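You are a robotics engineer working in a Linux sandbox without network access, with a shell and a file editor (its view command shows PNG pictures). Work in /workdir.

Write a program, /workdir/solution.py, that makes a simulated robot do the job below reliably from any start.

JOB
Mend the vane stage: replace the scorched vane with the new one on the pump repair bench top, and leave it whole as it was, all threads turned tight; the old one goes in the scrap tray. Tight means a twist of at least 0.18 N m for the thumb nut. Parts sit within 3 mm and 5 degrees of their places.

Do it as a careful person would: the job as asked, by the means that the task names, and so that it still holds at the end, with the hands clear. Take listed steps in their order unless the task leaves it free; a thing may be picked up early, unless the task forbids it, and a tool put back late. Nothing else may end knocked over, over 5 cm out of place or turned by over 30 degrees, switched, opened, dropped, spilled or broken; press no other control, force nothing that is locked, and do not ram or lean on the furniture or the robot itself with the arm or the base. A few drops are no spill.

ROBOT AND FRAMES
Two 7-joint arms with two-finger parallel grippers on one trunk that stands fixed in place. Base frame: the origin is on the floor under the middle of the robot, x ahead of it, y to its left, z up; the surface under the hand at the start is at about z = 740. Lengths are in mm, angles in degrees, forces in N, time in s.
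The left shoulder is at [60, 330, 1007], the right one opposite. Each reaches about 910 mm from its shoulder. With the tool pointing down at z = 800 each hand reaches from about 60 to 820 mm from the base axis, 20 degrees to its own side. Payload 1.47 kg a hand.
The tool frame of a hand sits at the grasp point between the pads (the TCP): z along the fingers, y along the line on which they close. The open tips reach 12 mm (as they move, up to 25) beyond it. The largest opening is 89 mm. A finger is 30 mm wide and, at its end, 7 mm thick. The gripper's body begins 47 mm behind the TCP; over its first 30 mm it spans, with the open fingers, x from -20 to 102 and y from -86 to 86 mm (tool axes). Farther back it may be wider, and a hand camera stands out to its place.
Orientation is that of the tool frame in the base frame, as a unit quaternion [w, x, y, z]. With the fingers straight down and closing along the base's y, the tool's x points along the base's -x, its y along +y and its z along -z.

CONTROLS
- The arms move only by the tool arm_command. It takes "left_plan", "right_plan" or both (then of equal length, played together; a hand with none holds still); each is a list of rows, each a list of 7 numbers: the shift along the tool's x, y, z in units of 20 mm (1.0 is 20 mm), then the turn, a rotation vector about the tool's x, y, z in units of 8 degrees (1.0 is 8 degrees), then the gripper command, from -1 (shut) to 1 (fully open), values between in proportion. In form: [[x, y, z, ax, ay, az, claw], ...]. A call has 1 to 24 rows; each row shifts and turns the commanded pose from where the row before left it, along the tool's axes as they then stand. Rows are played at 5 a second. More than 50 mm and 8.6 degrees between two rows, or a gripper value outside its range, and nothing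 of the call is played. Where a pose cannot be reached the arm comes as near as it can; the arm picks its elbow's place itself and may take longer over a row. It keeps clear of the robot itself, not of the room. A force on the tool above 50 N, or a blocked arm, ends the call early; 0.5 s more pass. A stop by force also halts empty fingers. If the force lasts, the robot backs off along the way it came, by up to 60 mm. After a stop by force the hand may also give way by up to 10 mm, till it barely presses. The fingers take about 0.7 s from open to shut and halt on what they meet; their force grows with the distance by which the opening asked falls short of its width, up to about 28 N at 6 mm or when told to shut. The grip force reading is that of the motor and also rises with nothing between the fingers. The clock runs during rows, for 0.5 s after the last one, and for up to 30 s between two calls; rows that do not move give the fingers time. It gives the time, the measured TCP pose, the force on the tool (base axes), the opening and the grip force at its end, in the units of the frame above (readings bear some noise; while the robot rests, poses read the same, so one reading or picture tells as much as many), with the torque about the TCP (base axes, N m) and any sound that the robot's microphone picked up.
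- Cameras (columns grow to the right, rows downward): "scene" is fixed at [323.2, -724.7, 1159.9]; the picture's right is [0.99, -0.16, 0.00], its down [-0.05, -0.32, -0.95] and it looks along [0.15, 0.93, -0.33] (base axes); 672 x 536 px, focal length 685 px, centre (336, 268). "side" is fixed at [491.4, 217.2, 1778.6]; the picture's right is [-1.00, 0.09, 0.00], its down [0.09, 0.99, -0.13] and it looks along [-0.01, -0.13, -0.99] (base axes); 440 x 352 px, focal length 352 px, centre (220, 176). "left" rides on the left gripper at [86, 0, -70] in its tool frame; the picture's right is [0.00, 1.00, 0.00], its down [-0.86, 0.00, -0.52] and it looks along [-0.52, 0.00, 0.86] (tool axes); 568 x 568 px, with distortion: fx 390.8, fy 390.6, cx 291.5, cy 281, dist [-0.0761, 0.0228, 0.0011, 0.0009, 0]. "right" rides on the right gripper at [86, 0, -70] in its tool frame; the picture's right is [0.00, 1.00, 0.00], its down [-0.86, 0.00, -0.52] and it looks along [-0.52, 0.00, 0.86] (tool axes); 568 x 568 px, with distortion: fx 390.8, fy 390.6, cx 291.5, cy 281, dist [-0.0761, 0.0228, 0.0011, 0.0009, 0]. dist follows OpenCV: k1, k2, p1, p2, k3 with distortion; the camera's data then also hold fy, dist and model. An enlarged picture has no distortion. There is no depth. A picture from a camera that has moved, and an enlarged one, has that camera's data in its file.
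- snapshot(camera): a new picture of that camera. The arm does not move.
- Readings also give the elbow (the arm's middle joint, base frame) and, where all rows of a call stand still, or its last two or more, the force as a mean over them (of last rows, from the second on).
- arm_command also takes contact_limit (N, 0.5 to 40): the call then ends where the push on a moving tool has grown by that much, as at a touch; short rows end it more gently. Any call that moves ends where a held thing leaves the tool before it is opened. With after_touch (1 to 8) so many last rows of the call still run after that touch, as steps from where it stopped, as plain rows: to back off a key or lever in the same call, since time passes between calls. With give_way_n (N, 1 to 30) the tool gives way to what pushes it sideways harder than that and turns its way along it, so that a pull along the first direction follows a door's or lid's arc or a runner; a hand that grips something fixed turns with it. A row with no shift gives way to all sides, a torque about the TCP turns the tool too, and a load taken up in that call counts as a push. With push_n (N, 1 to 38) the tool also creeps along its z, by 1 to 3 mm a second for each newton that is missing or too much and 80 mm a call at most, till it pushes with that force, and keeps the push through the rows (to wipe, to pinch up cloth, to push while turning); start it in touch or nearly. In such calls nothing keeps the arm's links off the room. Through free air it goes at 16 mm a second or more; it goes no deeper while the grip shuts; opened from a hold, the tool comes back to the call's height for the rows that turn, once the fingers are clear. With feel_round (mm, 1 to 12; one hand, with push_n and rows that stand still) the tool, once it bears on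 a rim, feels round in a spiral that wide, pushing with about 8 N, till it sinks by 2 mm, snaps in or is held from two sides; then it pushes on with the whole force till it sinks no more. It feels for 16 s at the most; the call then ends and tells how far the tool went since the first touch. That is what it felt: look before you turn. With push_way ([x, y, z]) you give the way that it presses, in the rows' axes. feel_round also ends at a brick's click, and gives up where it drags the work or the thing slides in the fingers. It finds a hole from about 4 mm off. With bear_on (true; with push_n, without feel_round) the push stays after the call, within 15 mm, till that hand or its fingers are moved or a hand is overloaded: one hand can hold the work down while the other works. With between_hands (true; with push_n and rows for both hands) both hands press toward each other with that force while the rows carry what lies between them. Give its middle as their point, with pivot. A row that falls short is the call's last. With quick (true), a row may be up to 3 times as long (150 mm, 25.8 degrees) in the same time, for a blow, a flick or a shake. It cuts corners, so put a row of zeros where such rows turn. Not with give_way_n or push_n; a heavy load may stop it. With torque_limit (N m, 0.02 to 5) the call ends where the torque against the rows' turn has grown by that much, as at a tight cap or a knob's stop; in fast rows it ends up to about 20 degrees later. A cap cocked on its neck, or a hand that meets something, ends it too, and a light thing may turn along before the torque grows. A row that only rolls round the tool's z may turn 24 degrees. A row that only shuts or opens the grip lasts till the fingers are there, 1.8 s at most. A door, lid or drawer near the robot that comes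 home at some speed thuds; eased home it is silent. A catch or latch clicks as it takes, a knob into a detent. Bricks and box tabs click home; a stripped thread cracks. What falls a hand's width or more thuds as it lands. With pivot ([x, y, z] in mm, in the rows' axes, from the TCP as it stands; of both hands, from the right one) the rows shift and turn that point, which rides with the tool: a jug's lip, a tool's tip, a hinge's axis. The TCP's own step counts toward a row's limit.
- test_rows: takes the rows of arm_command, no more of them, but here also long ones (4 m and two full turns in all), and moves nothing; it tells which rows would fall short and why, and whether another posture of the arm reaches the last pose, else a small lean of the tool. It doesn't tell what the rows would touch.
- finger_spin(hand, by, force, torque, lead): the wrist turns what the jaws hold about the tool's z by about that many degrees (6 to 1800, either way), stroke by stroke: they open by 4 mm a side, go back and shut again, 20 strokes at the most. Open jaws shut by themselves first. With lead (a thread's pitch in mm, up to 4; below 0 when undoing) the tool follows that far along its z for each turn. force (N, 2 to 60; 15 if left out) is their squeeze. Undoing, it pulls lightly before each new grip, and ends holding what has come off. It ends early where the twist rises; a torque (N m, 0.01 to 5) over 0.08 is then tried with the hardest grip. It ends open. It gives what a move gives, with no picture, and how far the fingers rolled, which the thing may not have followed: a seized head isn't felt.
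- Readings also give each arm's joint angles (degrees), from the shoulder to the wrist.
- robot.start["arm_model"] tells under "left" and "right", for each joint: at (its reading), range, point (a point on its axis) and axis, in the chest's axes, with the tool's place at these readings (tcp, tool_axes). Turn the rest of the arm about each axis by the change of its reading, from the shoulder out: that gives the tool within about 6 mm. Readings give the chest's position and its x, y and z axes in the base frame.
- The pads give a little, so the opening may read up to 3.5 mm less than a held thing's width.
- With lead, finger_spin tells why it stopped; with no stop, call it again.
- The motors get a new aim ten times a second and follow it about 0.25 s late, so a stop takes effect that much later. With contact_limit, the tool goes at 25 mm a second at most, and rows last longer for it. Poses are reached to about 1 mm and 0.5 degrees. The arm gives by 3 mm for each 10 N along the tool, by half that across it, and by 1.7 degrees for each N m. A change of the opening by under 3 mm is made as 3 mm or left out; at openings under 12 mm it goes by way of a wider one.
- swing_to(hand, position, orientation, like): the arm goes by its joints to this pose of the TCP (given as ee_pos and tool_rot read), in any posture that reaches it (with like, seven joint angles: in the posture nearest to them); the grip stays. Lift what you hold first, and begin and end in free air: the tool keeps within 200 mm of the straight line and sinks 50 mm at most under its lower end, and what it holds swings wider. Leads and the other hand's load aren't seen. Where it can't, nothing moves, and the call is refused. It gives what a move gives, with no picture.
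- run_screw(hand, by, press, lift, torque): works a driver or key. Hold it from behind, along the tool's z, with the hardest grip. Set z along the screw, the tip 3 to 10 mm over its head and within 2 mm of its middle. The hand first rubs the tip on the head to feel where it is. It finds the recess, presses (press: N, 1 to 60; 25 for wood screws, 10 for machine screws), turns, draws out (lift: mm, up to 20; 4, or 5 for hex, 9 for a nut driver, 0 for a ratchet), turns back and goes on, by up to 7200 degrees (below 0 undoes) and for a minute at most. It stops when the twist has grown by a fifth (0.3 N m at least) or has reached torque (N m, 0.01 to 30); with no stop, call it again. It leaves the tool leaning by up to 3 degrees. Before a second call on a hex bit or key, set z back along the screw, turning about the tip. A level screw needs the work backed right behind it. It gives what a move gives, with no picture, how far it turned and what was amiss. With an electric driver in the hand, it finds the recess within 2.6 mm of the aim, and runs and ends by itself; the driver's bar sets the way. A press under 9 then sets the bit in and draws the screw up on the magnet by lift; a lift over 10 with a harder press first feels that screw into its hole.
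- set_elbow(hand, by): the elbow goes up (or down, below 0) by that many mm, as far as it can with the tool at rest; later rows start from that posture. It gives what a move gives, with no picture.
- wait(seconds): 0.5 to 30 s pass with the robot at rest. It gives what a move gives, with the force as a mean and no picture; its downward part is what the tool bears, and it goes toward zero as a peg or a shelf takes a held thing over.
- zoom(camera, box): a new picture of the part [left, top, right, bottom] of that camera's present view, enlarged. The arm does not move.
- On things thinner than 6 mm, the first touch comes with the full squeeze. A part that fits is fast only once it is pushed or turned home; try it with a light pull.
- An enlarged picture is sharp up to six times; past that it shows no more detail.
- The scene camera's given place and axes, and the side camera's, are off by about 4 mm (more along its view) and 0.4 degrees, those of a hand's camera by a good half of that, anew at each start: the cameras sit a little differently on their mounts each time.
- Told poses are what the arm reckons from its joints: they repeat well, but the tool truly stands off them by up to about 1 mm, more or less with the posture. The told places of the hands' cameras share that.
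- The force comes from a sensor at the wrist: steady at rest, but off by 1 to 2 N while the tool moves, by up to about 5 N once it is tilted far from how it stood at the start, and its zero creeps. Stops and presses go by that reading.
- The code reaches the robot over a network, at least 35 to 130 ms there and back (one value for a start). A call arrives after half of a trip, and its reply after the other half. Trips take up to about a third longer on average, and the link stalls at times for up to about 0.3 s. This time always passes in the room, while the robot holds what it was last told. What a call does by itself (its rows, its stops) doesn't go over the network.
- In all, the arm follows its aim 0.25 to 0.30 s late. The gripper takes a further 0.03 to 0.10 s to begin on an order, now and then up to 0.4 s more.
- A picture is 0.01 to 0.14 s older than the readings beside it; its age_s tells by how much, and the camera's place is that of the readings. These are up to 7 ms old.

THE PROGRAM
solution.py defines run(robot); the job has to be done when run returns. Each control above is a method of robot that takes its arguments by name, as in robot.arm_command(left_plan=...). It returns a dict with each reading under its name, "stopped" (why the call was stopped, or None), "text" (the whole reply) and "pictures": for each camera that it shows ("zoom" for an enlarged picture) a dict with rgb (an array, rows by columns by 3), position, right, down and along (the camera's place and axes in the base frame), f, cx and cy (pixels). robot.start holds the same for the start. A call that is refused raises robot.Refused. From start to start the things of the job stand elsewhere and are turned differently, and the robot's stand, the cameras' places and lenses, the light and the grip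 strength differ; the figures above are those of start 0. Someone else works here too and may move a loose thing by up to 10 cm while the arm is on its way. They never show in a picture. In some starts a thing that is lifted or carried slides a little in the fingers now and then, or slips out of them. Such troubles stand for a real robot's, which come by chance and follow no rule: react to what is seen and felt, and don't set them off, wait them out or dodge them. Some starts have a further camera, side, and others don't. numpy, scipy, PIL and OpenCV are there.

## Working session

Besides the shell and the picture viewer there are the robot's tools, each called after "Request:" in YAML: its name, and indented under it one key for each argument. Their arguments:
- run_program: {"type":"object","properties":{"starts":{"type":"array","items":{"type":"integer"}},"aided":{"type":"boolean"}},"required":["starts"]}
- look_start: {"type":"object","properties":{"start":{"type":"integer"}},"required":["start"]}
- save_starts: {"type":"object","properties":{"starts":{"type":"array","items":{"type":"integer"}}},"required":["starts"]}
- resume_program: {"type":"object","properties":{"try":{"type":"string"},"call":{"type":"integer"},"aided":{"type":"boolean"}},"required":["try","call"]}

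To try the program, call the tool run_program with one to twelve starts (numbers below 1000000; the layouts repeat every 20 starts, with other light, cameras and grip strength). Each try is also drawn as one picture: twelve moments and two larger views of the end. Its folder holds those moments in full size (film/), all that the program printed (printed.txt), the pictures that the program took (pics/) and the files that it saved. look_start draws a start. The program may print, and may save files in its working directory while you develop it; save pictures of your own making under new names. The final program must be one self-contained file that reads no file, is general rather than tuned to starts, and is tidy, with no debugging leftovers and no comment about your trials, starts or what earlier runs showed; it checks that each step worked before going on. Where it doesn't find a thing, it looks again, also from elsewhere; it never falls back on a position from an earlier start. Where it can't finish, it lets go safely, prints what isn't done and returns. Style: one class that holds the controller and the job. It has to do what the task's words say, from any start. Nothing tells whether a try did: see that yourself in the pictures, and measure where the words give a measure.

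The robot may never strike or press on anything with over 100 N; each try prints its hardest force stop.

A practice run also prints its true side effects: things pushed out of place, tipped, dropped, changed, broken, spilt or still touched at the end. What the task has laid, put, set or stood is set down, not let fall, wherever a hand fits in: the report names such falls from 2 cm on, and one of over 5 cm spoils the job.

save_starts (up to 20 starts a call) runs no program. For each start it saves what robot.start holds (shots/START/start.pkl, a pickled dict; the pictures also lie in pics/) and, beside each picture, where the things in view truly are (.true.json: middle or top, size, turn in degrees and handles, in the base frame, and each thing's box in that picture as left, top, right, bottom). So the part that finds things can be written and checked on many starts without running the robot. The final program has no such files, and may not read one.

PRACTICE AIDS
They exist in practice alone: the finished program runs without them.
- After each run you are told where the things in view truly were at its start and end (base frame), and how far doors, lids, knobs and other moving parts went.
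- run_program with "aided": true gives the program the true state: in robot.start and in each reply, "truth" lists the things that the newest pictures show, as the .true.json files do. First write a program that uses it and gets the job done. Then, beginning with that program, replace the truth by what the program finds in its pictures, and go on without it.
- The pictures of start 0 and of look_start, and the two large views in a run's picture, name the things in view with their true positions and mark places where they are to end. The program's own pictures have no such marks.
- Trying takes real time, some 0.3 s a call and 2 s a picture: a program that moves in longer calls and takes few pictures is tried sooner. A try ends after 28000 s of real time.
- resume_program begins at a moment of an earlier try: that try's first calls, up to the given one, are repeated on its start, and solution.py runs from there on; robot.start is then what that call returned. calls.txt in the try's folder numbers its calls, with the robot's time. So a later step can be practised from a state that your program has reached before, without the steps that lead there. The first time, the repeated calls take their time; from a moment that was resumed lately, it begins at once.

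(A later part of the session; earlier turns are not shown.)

```bash
cd /workdir && sed -n 420,880p dev/p2_job.py
```

```text
        nearer = min(SHOULDER, key=lambda name: np.linalg.norm(pose[:2, 3] - SHOULDER[name]))
        self.use(hand if self.within_reach(pose, hand) else nearer)

    def rest(self):
        pose = self.rest_pose(self.hand)
        self.go_over(frame(z=60) @ self.aim[self.hand])
        if not self.go_over(pose) and gap(self.tool(), pose) > 30:
            self.travel(at_height(pose, self.aim[self.hand][2, 3]))
            self.go_over(pose)

    # Finding things

    def outlooks(self, around):
        """Pictures from more and more places around a pose."""
        for x, y, height, turn in ((0, 0, 250, 90), (0, 0, 250, -90), (-90, 110, 300, 0), (-90, -110, 300, 0),
                                   (-60, 200, 340, -90), (-60, -200, 340, 90)):
            spot = frame(min(around[0, 3] + x, 620), around[1, 3] + y, self.bench + height)
            self.travel(spot @ frame(yaw=self.bearing(spot) + turn) @ DOWN)
            yield self.look()

    def stage_in(self, views, half):
        """The closed stage in these pictures, or None."""
        best, best_score = None, 0.5
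        for view in views:
            for guess in search(view, CLOSED_EDGES, self.stage, half, range(0, 180, 15), cell=1.5):
                pose, _, score = fit([view], CLOSED_EDGES, guess, (4, 4, 4, 0, 0, 8), reaches=(8, 5, 3, 2, 1.2))
                nuts = min(view.share("yellow", apply(pose @ part.seat, part.face)) for part in self.nuts)
                wall = view.share("red", apply(pose, np.vstack([arc(0, 0, z, 39)[:, :3] for z in (52, 60, 68)])))
                score += min(nuts, 0.3) + min(wall, 0.1) * 3 - 0.4
                if score > best_score:
                    best, best_score = pose @ frame(yaw=180 * (abs(wrap(yaw_of(pose) - 45)) > 90)), score
        return best

    def find_stage(self):
        stage = self.stage_in(self.first_views.values(), 260)
        for view in self.outlooks(self.stage) if stage is None else ():
            stage = self.stage_in([view], 300)
            if stage is not None:
                break
        if stage is None:
            raise Unfinished("the vane stage was not found")
        self.stages = dict.fromkeys(SHOULDER, stage)

    def measure(self):
        """Measure the stage, and how the camera sits on this hand, by a touch and from several sides."""
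        def above(height, turn, along=0):
            return frame(*apply(stage, (along, 0, height)), self.bearing(stage) + turn) @ DOWN

        def look():
            return self.look(apply(stage, (0, 0, 90)), 74)

        stage, turn, knob = self.stage, 90 * np.sign(self.wind(self.aim[self.hand])), 100 + finger_length(0)
        self.travel(above(190, turn))
        self.grip(89)
        views = [look()]
        stage = self.stage_in(views, 30)
        if stage is None:
            return False
        self.play(self.rows_grip(0) + self.rows_to(above(knob + 20, turn)))
        if self.feel_to(above(knob - 22, turn), force=3) < 1:
            return False
        stage = at_height(stage, self.tool()[2, 3] - knob)
        self.play(self.rows_to(above(140, turn)) + self.rows_grip(89))
        for roll, height, along in ((0, 140, 0), (-turn, 150, -45), (0, 150, 45), (-turn, 140, 0), (0, 190, 0)):
            turn += roll
            self.play(self.rows_round(roll) + self.rows_to(above(height, turn, along)))
            views.append(look())
        stage, shift, _ = fit(views, CLOSED_EDGES, stage, (3, 3, 0, 0, 0, 1), (2.5, 2.5, 4, 0, 0, 0),
                              reaches=(10, 8, 5, 5, 3, 2))
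        for view in views:
            view.pose = view.pose @ shift
        stage, rest, score = fit(views, CLOSED_EDGES, stage, (3, 3, 0, 0, 0, 4), (2.5, 2.5, 3, 0.4, 0.4, 0.4),
                                 reaches=(2, 1.2, 0.7, 0.5))
        if score > 0.6:
            self.stages[self.hand], self.mount[self.hand] = stage, shift @ rest
        return score > 0.6

    def survey(self):
        if not any(self.measure() for _ in range(4)):
            raise Unfinished("the vane stage could not be measured")
        for part in (*self.nuts, self.cover, self.ring):
            part.pose = self.stage @ part.seat

    def tray_in(self, view, around):
        """The scrap tray in a picture, or None."""
        middle = frame(*around[:2, 3], self.bench + 22)
        image, seen = view.plan(middle, 300, 2)
        mask = cv2.morphologyEx((colours(image)["yellow"] & seen).astype(np.uint8), cv2.MORPH_OPEN, np.ones((3, 3)))
        outlines = cv2.findContours(mask, cv2.RETR_EXTERNAL, cv2.CHAIN_APPROX_SIMPLE)[0]
        if not outlines:
            return None
        (y, x), sides, angle = cv2.minAreaRect(max(outlines, key=cv2.contourArea))
        if not (55 < max(sides) < 85 and 40 < min(sides) < 68):
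            return None
        return at_height(middle, self.bench) @ frame(2 * x - 300, 2 * y - 300, 0, 90 * (sides[0] > sides[1]) - angle)

    def find_tray(self, view):
        around = self.tray if self.tray is not None else frame(50, 250) @ frame(*self.stage[:3, 3])
        tray = self.tray_in(view, around)
        for view in self.outlooks(around) if tray is None else ():
            tray = self.tray_in(view, around)
            if tray is not None:
                break
        if tray is None:
            raise Unfinished("the scrap tray was not found")
        self.tray = tray

    def find_new_vane(self):
        around = frame(60, -250, 4) @ frame(*self.stage[:3, 3])
        for view in self.outlooks(around):
            self.new.pose = self.part_in(view, self.new, around, 150)
            if self.new.pose is not None and self.locate(self.new):
                self.holder = frame(z=-4) @ self.new.pose
                return
        raise Unfinished("the new vane was not found")

    def part_in(self, view, part, around, half):
        """An upright part at the height of a pose and near it, or None."""
        yaws = range(0, 180, 6) if part.period == 180 else [0]
        spread = (3, 3, 0.3, 0, 0, 5 if part.period == 180 else 0)
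        best, best_score = None, 0.55
        for guess in search(view, part.edges, frame(*around[:3, 3]), half, yaws):
            pose, _, score = fit([view], part.edges, guess, spread)
            if view.share(part.colour, apply(pose, part.face)) > 0.2 and score > best_score:
                best, best_score = pose, score
        return best

    def handiest(self, part, pose):
        """Of the poses in which an upright part looks the same, the one in which the hand gets at it best."""
        def merit(option):
            tool = option @ part.hold
            turn = wrap(yaw_of(tool) - yaw_of(self.aim[self.hand]))
            room = self.room(apply(tool, gripper(part.opening)), part).min()
            return min(room, 12) - self.strain(tool) - 0.03 * abs(turn)
        return max((pose @ frame(yaw=turn) for turn in range(0, 360, part.period)), key=merit)

    def hover(self, part, pose):
        """Bring the open hand over a pose of a part, where the camera sees it."""
        arrived = self.travel(frame(z=50) @ pose @ part.hold)
        if self.reading("grip_width") < 45:
            self.grip(max(part.opening, 50))
        return arrived

    def locate(self, part):
        """Hover over a part and measure where it is. Tells whether it stands upright where it was left."""
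        if part.lost or part.pose[2, 2] < 0.999:
            return False
        for _ in range(2):
            guess = self.handiest(part, part.pose)
            self.hover(part, guess)
            pose = self.part_in(self.look(apply(guess, (0, 0, 15)), part.size + 25), part, guess, 18)
            if pose is None:
                return False
            turn = wrap(yaw_of(pose) - yaw_of(guess), part.period)
            part.pose = frame(*pose[:3, 3], yaw_of(guess) + turn)
            if gap(pose, guess) < 8 and abs(turn) < 15:
                break
        return True

    def seen_at(self, part, pose, spread):
        """Hover over a pose. Gives the part's pose if it is seen near there, else None."""
        self.hover(part, pose)
        view = self.look(apply(pose, (0, 0, 15)), part.size * 1.2 + 14)
        found, _, score = fit([view], part.edges, pose, spread, reaches=(4, 3, 2, 1.2, 0.7))
        return found if score > 0.5 and view.share(part.colour, apply(found, part.face)) > 0.2 else None

    def look_round(self, point, height, radius=0):
        """Pictures of a point from four sides."""
        spot = frame(*point[:2], self.bench + height)
        side = -1 if self.wind(self.aim[self.hand]) < 0 else 1
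        self.travel(frame(z=30) @ self.aim[self.hand])
        self.grip(89)
        views = []
        for turn in (130, 45, -45, -130):
            tool = spot @ frame(yaw=self.bearing(spot) + side * turn) @ frame(25) @ DOWN
            out = tool[:2, 3] - SHOULDER[self.hand]
            tool[:2, 3] -= out * max(1 - REACH / np.linalg.norm(out), 0)
            self.travel(tool)
            views.append(self.look(point, radius) if radius else self.look())
        return views

    def likely_points(self, views, part, around, half=330):
        """Where these pictures agree on a part's colour that none of the known things accounts for."""
        rotor, flange = (self.stage, STAGE_BLOCKS[3]), (self.stage, STAGE_BLOCKS[2])
        nuts = [(other.pose, other.blocks[0]) for other in self.nuts if other is not part]
        alike = {"yellow": [(self.tray, TRAY_BLOCK), *nuts],
                 "orange": [(self.tray, TRAY_BLOCK), (self.stage @ frame(21), (11, 3, 70, 75, 0)), *nuts],
                 "white": [rotor, flange, (self.holder, HOLDER_BLOCKS[0])],
                 "dark": [rotor, *nuts], "red": []}[part.colour]
        for view in views:
            for pose, (length, width, bottom, top, _) in alike:
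                view.hide(apply(pose, box_corners((-length - 2, length + 2), (-width - 2, width + 2), (bottom, top))))
        ticks, heights = np.arange(-half, half + 1, 3.0), self.bench + np.arange(6, 105, 8)
        points = np.stack(np.meshgrid(ticks + around[0], ticks + around[1], heights, indexing="ij"), -1)
        evidence = []
        for height in heights:
            maps = [view.plan(frame(*around[:2], height), half, 1.0) for view in views]
            votes = sum((score_marks(image) if part is self.old else colours(image)[part.colour]) * seen
                        for image, seen in maps)
            agreed = (votes / (sum(seen for _, seen in maps) + 0.7)).astype(np.float32)[::3, ::3] ** 2
            evidence.append(cv2.GaussianBlur(agreed, (0, 0), part.size / 6))
        behind = points[..., 0] > self.stage[0, 3] + LEAFLET
        floor = np.where(behind[..., 0], self.bench, self.floor(points[:, :, 0], part.size / 2, part))
        evidence = np.dstack(evidence) * (points[..., 2] < floor[..., None] + 30)
        evidence /= (1 + np.linalg.norm(points[..., :2] - around[:2], axis=-1) / 200) * (1 + 3 * behind)
        found = []
        while len(found) < 3 and evidence.max() > 0.004:
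            found.append(points[np.unravel_index(evidence.argmax(), evidence.shape)])
            evidence[np.linalg.norm(points[..., :2] - found[-1][:2], axis=-1) < part.size + 20] = 0
        return found

    def pose_in(self, views, part, point):
        """The pose of a part that lies anyhow near a point, or None."""
        floors = {self.bench, float(self.floor(point, 0, part))}
        colour, best_score = ("drab", 0.6) if part is self.old else (part.colour, 0.48)
        best, rng = None, np.random.default_rng(0)
        for _ in range(3):
            for guess in search_anyhow(views, part.rims, colour, point, floors, rng) if best_score < 0.7 else ():
                pose, _, score = fit(views, part.rims, guess, (2, 2, 2, 5, 5, 5), reaches=(2, 1.2, 0.7))
                if score > best_score and not self.sunk(part, pose):
                    best, best_score = self.settled(part, pose, min(6, 120 / part.size)), score
        return best

    def sunk(self, part, pose):
        """Whether a pose has a part deep in the bench or in the stage's foot."""
        points = apply(pose, part.rims[:, :3])
        side, _ = outside(STAGE_BLOCKS[0], apply(np.linalg.inv(self.stage), points))
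        return points[:, 2].min() < self.bench - 5 or ((side < -5) & (points[:, 2] < self.bench + 1)).any()

    def seek(self, part):
        """Find a part that has gone astray, however it lies: first where it was lost, then all over the bench."""
        lost, top = part.pose[:3, 3], apply(self.stage, (0, 0, 90))
        part.pose, part.lost, self.astray = None, False, part
        for around in (lost, *(top + (-100, y, 0) for y in (-220, 220, 0, -420, 420))):
            self.use_for(frame(*around), self.hand)
            points = self.likely_points(self.look_round(around, 230), part, around)
            if around is lost and np.linalg.norm((lost - top)[:2]) < 90:
                points.insert(1, top)
            for point in points:
                self.use_for(frame(*point), self.hand)
                views = self.look_round(point, max(point[2] - self.bench + 135, 165), part.size + 32)
                part.pose = self.pose_in(views, part, point)
                if part.pose is not None:
                    return
        raise Unfinished(f"the {part.name} was not found")

    # Handling parts

    def reach_for(self, part, tool):
        """Bring the open fingers down around an upright part. Tells whether they got there."""
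        if not self.travel(frame(z=50) @ tool):
            return False
        self.play(self.rows_grip(part.opening) + self.rows_to(frame(z=30) @ tool))
        self.settle(frame(z=22) @ tool)
        if self.feel_to(tool) < 2:
            self.settle(tool)
            return True
        self.rise(35)
        return False

    def close_on(self, part, pose, grip):
        """Shut the fingers on two faces of a part. Tells whether they hold it."""
        opening = self.reading("grip_width")
        self.grip(0)
        if not -4.5 < self.reading("grip_width") - grip.width < 3:
            self.grip(opening)
            self.feel_to(self.aim[self.hand] @ frame(z=-40))
            return False
        faces = between(self.tool(), pose @ grip.pose)
        side = np.sign(faces[1, 1])
        square = Rotation.align_vectors([(0, side, 0)], [faces[:3, 1]])[0].as_matrix()
        if part in (self.old, self.new):
            faces[:3, :3] = square @ faces[:3, :3]
        faces[1, 3] = self.pad_offset[self.hand]
        self.held, self.grasp, self.width = part, faces @ np.linalg.inv(grip.pose), grip.width
        return True

    def take(self, part, pose, hold):
        """Take an upright part and lift it clear of what it stands on. Tells whether that worked."""
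        return self.reach_for(part, pose @ hold) and self.close_on(part, pose, part.grips[0]) and self.lift()

    def lift(self, force=14):
        """Draw the held part up off the stage, or back off the bench; let it go if it is held back."""
        part, tool = self.held, self.aim[self.hand]
        points = apply(tool, self.load())
        foot = points[:, 2].min()
        if foot > self.bench + 40:
            target = frame(z=max(self.floor(points, 3, part).max() + 4 - foot, 8)) @ tool
        else:
            target = tool @ frame(z=-14 - 50 * np.hypot(*tool[:2, 2]))
        if self.feel_to(target, force) < 3:
            return True
        self.feel_to(tool)
        self.release(tool @ self.grasp)
        return False

    def fetch(self, part):
        """Take a part from where it stands. If that fails, see that it stands somewhere for the next try."""
        if self.locate(part) and self.take(part, part.pose, part.hold):
            return True
        self.recover(part)
        return False

    def tool_for(self, pose):
        """The pose of the tool that brings the held part to a pose."""
        return pose @ np.linalg.inv(self.grasp)

    def check_grasp(self):
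        """Look at a part that is held upright, which may have slid between the pads."""
        part, pose = self.held, self.tool() @ self.grasp
        view = self.look(apply(pose, (0, 0, 12)), part.size * 1.3 + 14)
        spread = (2, 0.5, 2, 0.3, 3, 0.5 if part.period == 180 else 0)
        pose, _, score = fit([view], part.edges, pose, spread, reaches=(5, 3, 2, 1.2, 0.7))
        if score > 0.7:
            self.grasp = between(self.tool(), pose)
            self.pad_offset[self.hand] = apply(self.grasp, (0, 0, part.hold[2, 3] - 15))[1]

    def release(self, pose):
        """Let the held part go at a pose, and draw the hand up."""
        part, self.held = self.held, None
        part.pose, part.lost = pose, False
        self.grip(min(self.width + 12, 89))
        self.rise(50)

    @staticmethod
    def righting(part, grasp):
        """The way down in the tool's frame that holds a part most nearly upright, and the lean that is left."""
        options = []
        for foot in (-grasp[:3, 2], grasp[:3, 2])[:1 + part.either_way_up]:
            down = sloped(np.clip(np.degrees(np.arctan2(-foot[0], foot[2])), *TILTS),
                          np.clip(np.degrees(np.arcsin(np.clip(foot[1], -1, 1))), -20, 20))
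            options.append((down, float(np.degrees(np.arccos(min(down @ foot, 1))))))
        return min(options, key=lambda option: option[1])

    def way_down(self):
        """The way down in the tool's frame that stands the held part upright; the present one if there is none."""
        down, lean = self.righting(self.held, self.grasp)
        return down if lean < self.held.totter else -self.aim[self.hand][2, :3]

    def set_down_poses(self, hands):
        """Poses of the tool that set the held part down on a free place that these hands reach, the best first."""
        part, now = self.held, self.aim[self.hand]
        down = self.way_down()
        load, hand = self.load(), gripper(max(part.opening, min(self.width + 12, 89)))
        middle = apply(self.grasp, part.middle)
        spots = box_corners(range(-180, 31, 15), range(-210, 211, 15), (0,)) + self.stage[:3, 3]
        options = []
        for turn in range(-180, 180, 30):
            tool = hanging(down, yaw_of(now) + turn)
            tool[:3, 3] = -apply(tool, middle) * (1, 1, 0) + (0, 0, (load @ down).max())
            tools = np.array([frame(*spot) @ tool for spot in spots])
            room = np.minimum(self.room(apply(tools, load[::2]), part).min(axis=1),
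                              self.room(apply(tools, hand), part).min(axis=1) + 15)
            for tool, spot, free in zip(tools, spots, room):
                if free > 22 and all(self.within_reach(frame(*spot), name) for name in hands):
                    cost = 0.1 * gap(tool, now) + 0.05 * abs(turn) + self.strain(tool) - 0.4 * min(free, 42)
                    options.append((cost + 0.25 * max(TRUNK + 90 - spot[0], 0), tool))
        return [tool for _, tool in sorted(options, key=lambda option: option[0])]

    def park(self, for_hand=None):
        """Set the held part down on the bench, upright if the grasp allows."""
        part, tried = self.held, []
        for tool in self.set_down_poses({self.hand, for_hand or self.hand}):
            if len(tried) < 4 and all(gap(tool, other) > 60 for other in tried):
                tried.append(tool)
                if self.travel(frame(z=LOOSE + 7) @ tool) and 0.5 < self.feel_to(frame(z=-4) @ tool, force=4) < 22:
                    return self.release(self.settled(part, self.tool() @ self.grasp, part.totter))
        raise Unfinished(f"no place was found for the {part.name}")

    def settled(self, part, pose, lean):
        """A part's pose with its z upward if it is the same either way up, and level if it stands on the bench."""
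        if part.either_way_up and pose[2, 2] < 0:
            pose = pose @ frame(*2 * part.middle) @ DOWN
        if pose[2, 2] > np.cos(np.radians(lean)) and apply(pose, part.rims[:, :3])[:, 2].min() < self.bench + 3.5:
            pose = frame(*apply(pose, part.middle)[:2], self.bench, yaw_of(pose))
        return pose

    def parked(self, part):
        """Whether a part is seen to stand upright on the bench."""
        return abs(part.pose[2, 3] - self.bench) < 2 and self.locate(part)

    def holds(self, part, grip, tool):
        """Ways to take a part by two faces with the tool turned thus: poses, and their merits apart from room."""
        tip, down, hand = finger_length(grip.width), -tool[2, :3], gripper(grip.opening)
        step = 1.5 if min(grip.half) < 4 and grip.width < 40 else 3
        shifts = box_corners(np.arange(-27, 28, step), (0,), np.arange(-tip - 15, 0, step))
        face = box_corners(np.linspace(-1, 1, 7), (0,), np.linspace(-1, 1, 13)) * (grip.half[0], 0, grip.half[1])
        on_pad = apply(between(tool, part.pose @ grip.pose), face) - shifts[:, None]
        area = ((abs(on_pad[..., 0]) < 14.5) & (on_pad[..., 2] < tip - 0.5)).mean(axis=1) * 4 * np.prod(grip.half)
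        points = apply(between(tool, part.pose), part.rims[:, :3])
        merits = np.sqrt(area.clip(0, 70)) * 1.5 - 8 * (1 - down[2]) - 15 * abs(down[1]) - self.strain(tool)
        upright, lean = self.righting(part, between(tool, part.pose))
        if lean < part.totter and part is not self.old:
            fall = (hand @ upright).max() + shifts @ upright - (points @ upright).max()
            merits += 25 - 5 * lean / part.totter - (fall + 2).clip(0, 20)
        lowest = tool[2, 3] - (hand @ down).max() - shifts @ down
        good = (area > 12) & (lowest > self.bench + 0.5)
        return np.array([tool @ frame(*shift) for shift in shifts[good]]), merits[good]

    def best_hold(self, part):
        """The best way to take a part that lies anyhow: the faces and the pose of the tool; None if there is none."""
        best, best_merit = None, -np.inf
        for grip in part.grips:
            faces, hand = part.pose @ grip.pose, gripper(grip.opening)
            for across in (faces[:3, 1], -faces[:3, 1]) if abs(faces[2, 1]) < 0.65 else ():
                ahead = np.cross(across, (0, 0, -1)) / np.hypot(*across[:2])
                plumb = frame(*faces[:3, 3])
                plumb[:3, :3] = np.column_stack([ahead, across, np.cross(ahead, across)])
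                for pitch in range(TILTS[0], TILTS[1] + 1, 15):
                    tools, merits = self.holds(part, grip, plumb @ nudge([0, 0, 0, 0, pitch, 0]))
                    if len(tools):
                        room = self.room(apply(tools, hand))
                        merits -= ((3 - room).clip(0, 6) ** 2).sum(axis=1) / 12
                        merits -= sum(6 * (abs(step_of(between(tools[0], failed))[3:]).max() < 12)
                                      for failed in self.failed_holds)
                        merits[room.min(axis=1) < 0] = -np.inf
                        if merits.max() > best_merit:
                            best, best_merit = (grip, tools[merits.argmax()]), merits.max()
        return best

    def pick_up(self, part):
        """Take a part however it lies, and lift it. Tells whether that worked; if it has no room, it is given some."""
        hold = self.best_hold(part) if len(self.failed_holds) < 2 else None
        if hold is None:
            self.failed_holds.clear()
            self.draw_out(part)
            return False
        grip, tool = hold
        self.failed_holds.append(tool)
        self.grip(grip.opening)
        if not self.feel_in(tool, 45, 2):
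            return False
        if not (self.close_on(part, part.pose, grip) and self.lift()):
            return False
        self.failed_holds.clear()
        return True

    def feel_in(self, tool, run, slack):
        """Come to a pose along the fingers and by touch. Backs off, and tells so, if more than a slack is left."""
        before = tool @ frame(z=-run)
        if not self.travel(before) or self.feel_to(before) > 3:
            return False
        self.settle(before)
        short = self.feel_to(tool @ frame(z=2), force=4) - 2
        if short > slack:
            self.feel_to(before)
        elif short > -1.5:
            self.move(frame(z=0.7) @ self.tool())
        return short <= slack

    def draw_out(self, part):
        """Press the shut fingers on a part, and draw it to where it has more room."""
        rims, hand = apply(part.pose, part.rims[::2, :3]), gripper(0)
        top = np.r_[apply(part.pose, part.middle)[:2], rims[:, 2].max()]
        tools = np.array([frame(*top) @ corner_hold(0, 0, yaw, pitch) @ frame(x)
                          for yaw in range(0, 360, 20) for pitch in (5, 25, 45, 60) for x in (0, -5)])
        strains = np.array([self.strain(tool) for tool in tools])
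        options = []
        for heading in np.radians(range(0, 360, 20)):
            way = np.array([np.cos(heading), np.sin(heading), 0])
            clear = np.min([self.room(apply(tools, hand) + far * way, part).min(axis=1) for far in (0, 10, 20, 30)], 0)
```

```bash
cd /workdir && sed -n 880,1320p dev/p2_job.py
```

```text
            clear = np.min([self.room(apply(tools, hand) + far * way, part).min(axis=1) for far in (0, 10, 20, 30)], 0)
            merits = 3 * clear.clip(None, 3) - strains
            gain = sum(self.room(rims + far * way + (0, 0, 7), part).clip(None, 25).mean() for far in (10, 20, 30))
            options.append((merits.max() + gain, way, tools[merits.argmax()]))
        _, way, tool = max(options, key=lambda option: option[0])
        self.grip(0)
        if self.travel(frame(z=30) @ tool) and 0.5 < self.feel_to(frame(z=-12) @ tool, force=4) < 16:
            start = self.aim[self.hand]
            self.play([self.row(np.r_[3 * way @ start[:3, :3], 0, 0, 0])] * 10, push_n=4,
                      push_way=[float(value) for value in -start[2, :3]])
            self.aim[self.hand] = self.tool()
            part.pose = frame(*30 * way) @ part.pose
        self.feel_to(self.aim[self.hand] @ frame(z=-40))

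    def turn_over(self, part):
        """Take the cover by its rim as it lies on its knob, roll it over and lay it down. Tells whether there was room."""
        middle, hand = apply(part.pose, part.middle), gripper(24)
        options = []
        for turn in (60, 75, 90, 105, 120, 240, 255, 270, 285, 300):
            for side in (-1, 1):
                tool = (frame(*middle[:2], self.bench, yaw_of(part.pose) + turn) @ frame(-21.8, 0, 17.1) @ DOWN
                        @ nudge([0, 0, 0, 0, 55, 0]) @ frame(z=-finger_length(24), yaw=90 * side))
                rolled = frame(z=40) @ tool @ frame(yaw=180)
                room = min(self.room(apply(pose, hand), part).min() for pose in (tool, tool @ frame(z=-30), rolled))
                if room > 8:
                    options.append((self.strain(tool) + self.strain(rolled) - 0.2 * min(room, 30), side, tool))
        if not options or abs(middle[2] - self.bench - 20.5) > 3:
            return False
        _, side, tool = min(options, key=lambda option: option[0])
        self.grip(24)
        if not self.feel_in(tool, 30, 5):
            return False
        self.grip(0)
        upward = tool[:3, 1] * np.sign(tool[2, 1])
        self.move(frame(*24 * upward) @ tool)
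        self.rise(40)
        self.play(self.rows_round(180 * side))
        self.feel_to(frame(z=-60) @ self.aim[self.hand], force=3)
        self.grip(24)
        self.move(self.aim[self.hand] @ frame(z=-50))
        part.pose = frame(*apply(tool, (0, 0, 48))[:2], self.bench, yaw_of(part.pose))
        return True

    def recover(self, part):
        """Find a part that could not be seen or taken. Unless it stands well in a new place, set it down anew."""
        hand, before, lost = self.hand, part.pose, part.lost
        self.seek(part)
        tool = self.handiest(part, part.pose) @ part.hold
        ready = ((lost or gap(before, part.pose) > 10) and part.pose[2, 2] > 0.999
                 and abs(part.pose[2, 3] - self.bench) < 2 and self.within_reach(part.pose, hand)
                 and self.room(apply(tool, gripper(part.opening)), part).min() > 3)
        with suppress(Lost):
            if not (ready or part.pose[2, 2] < -0.98 and self.turn_over(part)) and self.pick_up(part):
                self.park(hand)
        self.use(hand)

    def probe(self, seat, tries, force=6):
        """Lower the held part on to its seat, at one offset after the other till it gets there."""
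        start = self.tool()[2, 3] - self.tool_for(seat)[2, 3]
        for x, y in tries:
            tool = self.tool_for(seat @ frame(x, y))
            self.settle(frame(z=start) @ tool)
            height = self.feel_to(frame(z=-3) @ tool, force) - 3
            if height < 2.5:
                return True
            start = min(start, height + 2)
            self.rise(2)
        return False

    def onto_studs(self, seat):
        """Bring the held part down over the studs. If it does not go on, it is set aside again."""
        entry = frame(z=self.bench + STUD_TOP - seat[2, 3]) @ seat
        if self.travel(frame(z=14) @ self.tool_for(entry)):
            self.check_grasp()
            self.move(frame(z=5) @ self.tool_for(entry))
            if self.probe(seat, [(0, 0), (1.3, 0), (-1.3, 0), (0, 1.3), (0, -1.3), (2.6, 0), (-2.6, 0)]):
                return True
        if self.lift():
            self.park()
        return False

    def seat_of(self, part):
        """A part's place on the stage, turned the way that suits the wrist."""
        options = [self.stage @ part.seat @ frame(yaw=yaw) for yaw in range(0, 360, part.period)]
        return min(options, key=lambda seat: abs(self.wind(self.tool_for(seat) if self.held is part else seat)))

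    # The thumb nuts

    def nut_pose(self, part, rise, wind):
        """The pose of a nut on its stud, turned so that the wrist that holds it is wound this far."""
        seat = self.stage @ part.seat
        return frame(*seat[:2, 3], seat[2, 3] + rise, self.bearing(seat) + wind)

    def nut_rise(self, part):
        """Look how far a nut on its stud stands above the cover. None if it is not there."""
        seat = self.nut_pose(part, 0, np.clip(self.wind(self.aim[self.hand]), -STROKE / 2, STROKE / 2))
        self.hover(part, seat)
        view = self.look(apply(seat, (0, 0, 15)), 28)
        fits = [fit([view], part.edges, frame(z=rise) @ seat, (0.3, 0.3, 2, 0, 0, 0)) for rise in (0, 3, 6)]
        pose, _, score = max(fits, key=lambda result: result[2])
        if score > 0.5 and view.share(part.colour, apply(pose, part.face)) > 0.2:
            part.pose = pose
            return pose[2, 3] - seat[2, 3]
        return None

    def regrip(self, part, rise, wind):
        """Let a nut on its stud go and roll the wrist. Gives the rows that take it again."""
        tool = self.nut_pose(part, rise, wind) @ part.hold
        rows = self.rows_grip(part.opening) + self.rows_round(wind - self.wind(self.aim[self.hand]))
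        self.play(rows + self.rows_to(tool))
        return (self.rows_true() if self.miss() > 0.65 else []) + self.rows_grip(0)

    def stroke(self, part, rise, angle, **limits):
        """Turn a nut on its stud with a new grip, following the thread. Tells whether it went all the way."""
        rows = self.regrip(part, rise, -angle / 2)
        turned = self.play(rows + self.rows_round(angle, PITCH * angle / 360), **limits)
        if abs(self.reading("grip_width") - part.grips[0].width) > 4:
            raise Lost
        return turned

    def unscrew(self, part, rise):
        """Turn a nut off its stud and lift it. Tells whether it came off."""
        if not self.reach_for(part, self.nut_pose(part, rise, -STROKE / 2) @ part.hold):
            return False
        for height in np.arange(min(rise, THREAD), THREAD + 0.4, PITCH * STROKE / 360):
            self.stroke(part, height, STROKE)
        return self.close_on(part, self.nut_pose(part, THREAD, STROKE / 2), part.grips[0]) and self.lift(force=6)

    def flip(self, part):
        """Turn a nut on the bench over: tip it on to its rim, take it anew, and tip it on."""
        def tool(pitch, height, yaw):
            middle = frame(*part.pose[:2, 3], self.bench + height, yaw)
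            return middle @ DOWN @ nudge([0, 0, 0, 0, pitch, 0]) @ frame(10, 0, -22)

        def merit(yaw):
            return sum(min(self.room(apply(pose, gripper(part.opening)), part).min(), 20) - self.strain(pose)
                       for pose in (tool(60, 7, yaw), tool(-22, 13, yaw)))

        def tip(first, last, height):
            self.play([row for pitch in np.linspace(first, last, 12) for row in self.rows_to(tool(pitch, height, way))])

        way = max(range(0, 360, 15), key=merit)
        self.grip(part.opening)
        if not self.feel_in(tool(60, 7, way), 30, 2):
            return
        self.grip(0)
        tip(60, -22, 20)
        self.feel_to(tool(-22, 10, way), force=3)
        self.grip(32)
        tip(-22, 60, 14.5)
        self.settle(tool(60, 13, way))
        self.grip(0)
        tip(60, -15, 20)
        self.feel_to(tool(-15, 5, way), force=3)
        self.grip(part.opening)
        self.rise(50)

    def take_back(self, part):
        """Lift a held nut that finds no thread off its stud: it is upside down, and is turned over."""
        if self.lift(force=6):
            self.park()
            if self.parked(part):
                self.flip(part)

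    def onto_thread(self, part):
        """Lower the held nut on to its stud. Tells whether it has come to rest on the thread."""
        turn = yaw_of(self.tool() @ self.grasp) - yaw_of(self.tool())
        start = self.nut_pose(part, THREAD, np.clip(self.wind(self.tool()), -STROKE / 2, STROKE / 2) + turn)
        if not self.onto_studs(start):
            return False
        if between(start, self.tool() @ self.grasp)[2, 3] < -1.8:
            self.take_back(part)
            return False
        part.pose, self.held = start, None
        return True

    def run_down(self, part, rise):
        """Turn a nut down its stud till the twist rises."""
        for height in np.arange(rise, -2.5, -PITCH * STROKE / 360):
            if not self.stroke(part, max(height, 0.3), -STROKE, torque_limit=0.1) and height < 1.5:
                return True
        return False

    def twist(self):
        return float(self.reading("wrist_torque")[2])

    def tighten(self, part):
        """Turn a seated nut on in small steps till the twist is high enough."""
        best = 0.0
        for _ in range(3):
            rows = self.regrip(part, 0, 40)
            zero = self.twist()
            self.play(rows)
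            twists = []
            while len(twists) < 20 and best < TIGHT:
                self.play(self.rows_round(-4))
                twists.append(self.twist() - zero)
                best = max(best, float(np.median(([0, 0] + twists)[-3:])))
            if best > 0.8 * TIGHT:
                return True
        return False

    # The vanes

    def slot_in(self, view, guesses):
        """The open stage in a picture, with x from the slot to the sound vane; or None."""
        pose, _, score = max((fit([view], OPEN_EDGES, guess, (1, 1, 0, 0, 0, 1)) for guess in guesses),
                             key=lambda result: result[2])
        return pose if score > 0.5 else None

    def find_slot(self, part):
        """Look at the open stage, and choose the hold on a vane that suits this arm. Gives the vane's seat."""
        middle, slot = apply(self.stage, (0, 0, 80)), None
        for height, turn in ((150, 0), (150, 180), (190, 90)):
            if slot is None:
                self.travel(frame(z=height - 46) @ self.seat_of(self.ring) @ frame(yaw=turn) @ DOWN)
                self.grip(64)
                slot = self.slot_in(self.look(middle, 68), (self.stage, self.stage @ frame(yaw=180)))
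        if slot is None:
            raise Unfinished("the rotor was not found")
        part.hold = min(VANE_HOLDS, key=lambda hold: self.strain(slot @ part.seat @ hold))
        self.hover(part, slot @ part.seat)
        closer = self.slot_in(self.look(middle, 68), [slot])
        return (slot if closer is None else closer) @ part.seat

    def vane_at(self, part, seat):
        """Hover over the slot. Gives the pose of a vane that stands in it or just before it, else None."""
        self.hover(part, seat)
        view = self.look(apply(seat, (0, 0, 25)), 30)
        fits = [fit([view], part.edges, seat @ frame(x), (2, 1, 0, 0, 0, 4)) for x in (0, -4, -8, -12)]
        pose, _, score = max(fits, key=lambda result: result[2])
        return pose if score > 0.6 and view.share(part.colour, apply(pose, part.face)) > 0.6 else None

    def out_of_slot(self, part, pose, seat):
        """Take a vane that stands in or before its slot, where the fingers pass between the rotor and the stud."""
        return self.take(part, pose, frame(between(pose, seat)[0, 3]) @ part.hold)

    def into_slot(self, seat):
        """Lower the held vane into its slot. If it does not go in, it is set aside again."""
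        tries = [(0, 0), (0, 0.9), (0, -0.9), (-1, 0), (-2, 0), (-1, 1.8), (-1, -1.8)]
        if self.travel(frame(z=36) @ self.tool_for(seat)) and self.probe(seat, tries, force=3):
            self.release(seat)
        elif self.lift():
            self.park()

    def pose_in_tray(self):
        """The pose of the tool that sets the held vane down in the middle of the tray."""
        def cost(tool):
            turn = wrap(yaw_of(tool) - yaw_of(self.aim[self.hand]))
            return self.strain(tool) + 0.03 * abs(turn) - self.room(apply(tool, gripper(20)), self.held).min()

        down, middle = self.way_down(), apply(self.grasp, self.held.middle)
        height = self.bench + 4 + (np.vstack([self.load(), gripper(self.width)]) @ down).max()
        tools = [hanging(down, yaw) for yaw in range(0, 360, 15)]
        return min((frame(*(self.tray[:3, 3] - apply(tool, middle))[:2], height) @ tool for tool in tools), key=cost)

    def scrap(self):
        """Set the held vane down in the tray, once that is seen to be still under the hand."""
        inside = box_corners(range(-52, 53, 4), range(-36, 37, 4), (4,))
        if self.tray[0, 3] > self.tool()[0, 3] + 60:
            self.travel(frame(self.tool()[0, 3] - self.tray[0, 3], 0, LOOSE + 7) @ self.pose_in_tray())
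        for _ in range(4):
            tray, tool = self.tray, self.pose_in_tray()
            if not self.travel(frame(z=LOOSE + 7) @ tool):
                continue
            view = self.look()
            view.hide(apply(self.tool(), self.load()))
            if view.share("yellow", apply(tray, inside)) < 0.8:
                self.find_tray(view)
            if gap(tray, self.tray) < 10 and self.travel(frame(z=LOOSE + 7) @ tool):
                self.feel_to(frame(z=-30) @ tool, force=3)
                return self.release(self.tool() @ self.grasp)
        self.park("left")

    def scrapped(self):
        """Whether something as drab and as large as the scorched vane is seen in the tray."""
        if gap(self.old.pose, self.tray) > 120:
            return False
        self.use_for(self.tray, self.hand)
        self.travel(frame(z=60) @ self.aim[self.hand])
        self.grip(89)
        self.travel(frame(*self.tray[:2, 3], self.bench + 190, yaw_of(self.aim[self.hand])) @ DOWN)
        self.find_tray(self.look())
        image, seen = self.look(apply(self.tray, (0, 0, 10)), 85).plan(self.tray @ frame(z=20), 56, 1)
        return (colours(image)["drab"] & seen)[:, 15:-15].sum() > 50

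    # The steps of the job

    def undo(self, part):
        """Turn a nut off its stud and lay it aside."""
        self.use_for(self.stage @ part.seat, "right")
        for _ in range(TRIES):
            with suppress(Lost):
                rise = self.nut_rise(part)
                if rise is None:
                    self.recover(part)
                elif self.unscrew(part, rise):
                    self.park()
            if self.parked(part):
                return
        raise Unfinished("a thumb nut does not come off")

    def take_off(self, part):
        """Lift a part off the studs and lay it aside."""
        self.use_for(self.stage, "right")
        for _ in range(TRIES):
            if self.parked(part):
                return
            with suppress(Lost):
                if self.fetch(part):
                    self.check_grasp()
                    self.park()
        raise Unfinished(f"the {part.name} does not come off")

    def take_out_vane(self):
        part = self.old
        self.use("left")
        part.pose = seat = self.find_slot(part)
        for _ in range(TRIES):
            self.use("left")
            with suppress(Lost):
                pose = self.vane_at(part, seat)
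                if pose is not None:
                    part.pose = pose
                    taken = self.out_of_slot(part, pose, seat)
                else:
                    self.seek(part)
                    beside, _ = outside(TRAY_BLOCK, apply(between(self.tray, part.pose), part.middle))
                    taken = beside > -7 and self.pick_up(part)
                if taken:
                    self.scrap()
            if self.scrapped():
                return
        raise Unfinished("the scorched vane is not in the scrap tray")

    def put_in_vane(self):
        part = self.new
        self.use("right")
        seat = self.find_slot(part)
        for _ in range(TRIES):
            pose = self.vane_at(part, seat)
            with suppress(Lost):
                if pose is None:
                    if self.fetch(part):
                        self.into_slot(seat)
                    continue
                part.pose, off = pose, step_of(between(seat, pose))
                if np.linalg.norm(off[:3]) < 1.3 and abs(off[5]) < 3:
                    return
                if self.out_of_slot(part, pose, seat):
                    self.park()
        raise Unfinished("the new vane is not in its slot")

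    def put_on(self, part):
        """Bring a part from the bench down over the studs."""
        for _ in range(TRIES):
            self.use_for(self.stage, "right")
            with suppress(Lost):
                if self.fetch(part) and self.onto_studs(self.seat_of(part)):
                    self.release(self.seat_of(part))
            seat = self.seat_of(part)
            pose = self.seen_at(part, seat, (1, 1, 1, 1, 1, 1))
            if pose is not None:
                part.pose = pose
                off = step_of(between(seat, pose))
                if np.linalg.norm(off[:3]) < 2.5 and np.linalg.norm(off[3:5]) < 3:
                    return
            if part is self.ring:       # it may have upset the new vane
                self.take_off(part)
                self.put_in_vane()
        raise Unfinished(f"the {part.name} is not in its place")

    def screw_on(self, part):
        """Put a nut on its stud, run it down and tighten it."""
        self.use_for(self.stage @ part.seat, "right")
        rise = None
        for _ in range(TRIES):
            tight = False
            with suppress(Lost):
                if rise is None:
                    ready, rise = self.fetch(part) and self.onto_thread(part), THREAD
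                else:
                    ready = self.reach_for(part, self.nut_pose(part, rise, STROKE / 2) @ part.hold)
                if ready and self.run_down(part, rise):
                    tight = self.tighten(part)
                elif ready and self.close_on(part, self.nut_pose(part, 0, -STROKE / 2), part.grips[0]):
                    self.take_back(part)
            self.grip(part.opening)
            rise = self.nut_rise(part)
            if tight and rise is not None and rise < 1:
                return
        raise Unfinished("a thumb nut is not tight")

    def get_ready(self):
        self.find_stage()
        self.use("left")
        self.survey()
        self.find_tray(self.first_views["left"])
        self.stages["right"] = self.stage
        self.use("right")
        self.survey()
        self.find_new_vane()

    def let_go(self):
        """Set down whatever is held, and draw the hand back."""
        with suppress(Lost, Unfinished, self.robot.Refused):
            if self.held:
                self.park()
        with suppress(Lost, self.robot.Refused):
            if self.held:
                self.feel_to(at_height(self.aim[self.hand], self.bench), force=4)
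                self.release(self.tool() @ self.grasp)
        with suppress(self.robot.Refused):
            self.grip(max(self.reading("grip_width"), 45))
            self.rest()

    def mend(self):
        steps = [("find the things on the bench", self.get_ready, ()),
                 ("undo the first thumb nut", self.undo, self.nuts[:1]),
                 ("undo the second thumb nut", self.undo, self.nuts[1:]),
                 ("take the end cover off", self.take_off, [self.cover]),
                 ("take the stator ring off", self.take_off, [self.ring]),
                 ("scrap the scorched vane", self.take_out_vane, ()),
                 ("put the new vane in", self.put_in_vane, ()),
                 ("put the stator ring on", self.put_on, [self.ring]),
                 ("put the end cover on", self.put_on, [self.cover]),
                 ("tighten the first thumb nut", self.screw_on, self.nuts[:1]),
                 ("tighten the second thumb nut", self.screw_on, self.nuts[1:])]
        for index, (_, step, parts) in enumerate(steps):
            try:
                step(*parts)
            except (Unfinished, self.robot.Refused) as reason:
                self.let_go()
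                print(f"Stopped: {reason}. Not done: {', '.join(name for name, _, _ in steps[index:])}.")
                return
        self.rest()
        print("The vane stage is mended.")


def run(robot):
    VaneJob(robot).mend()
```

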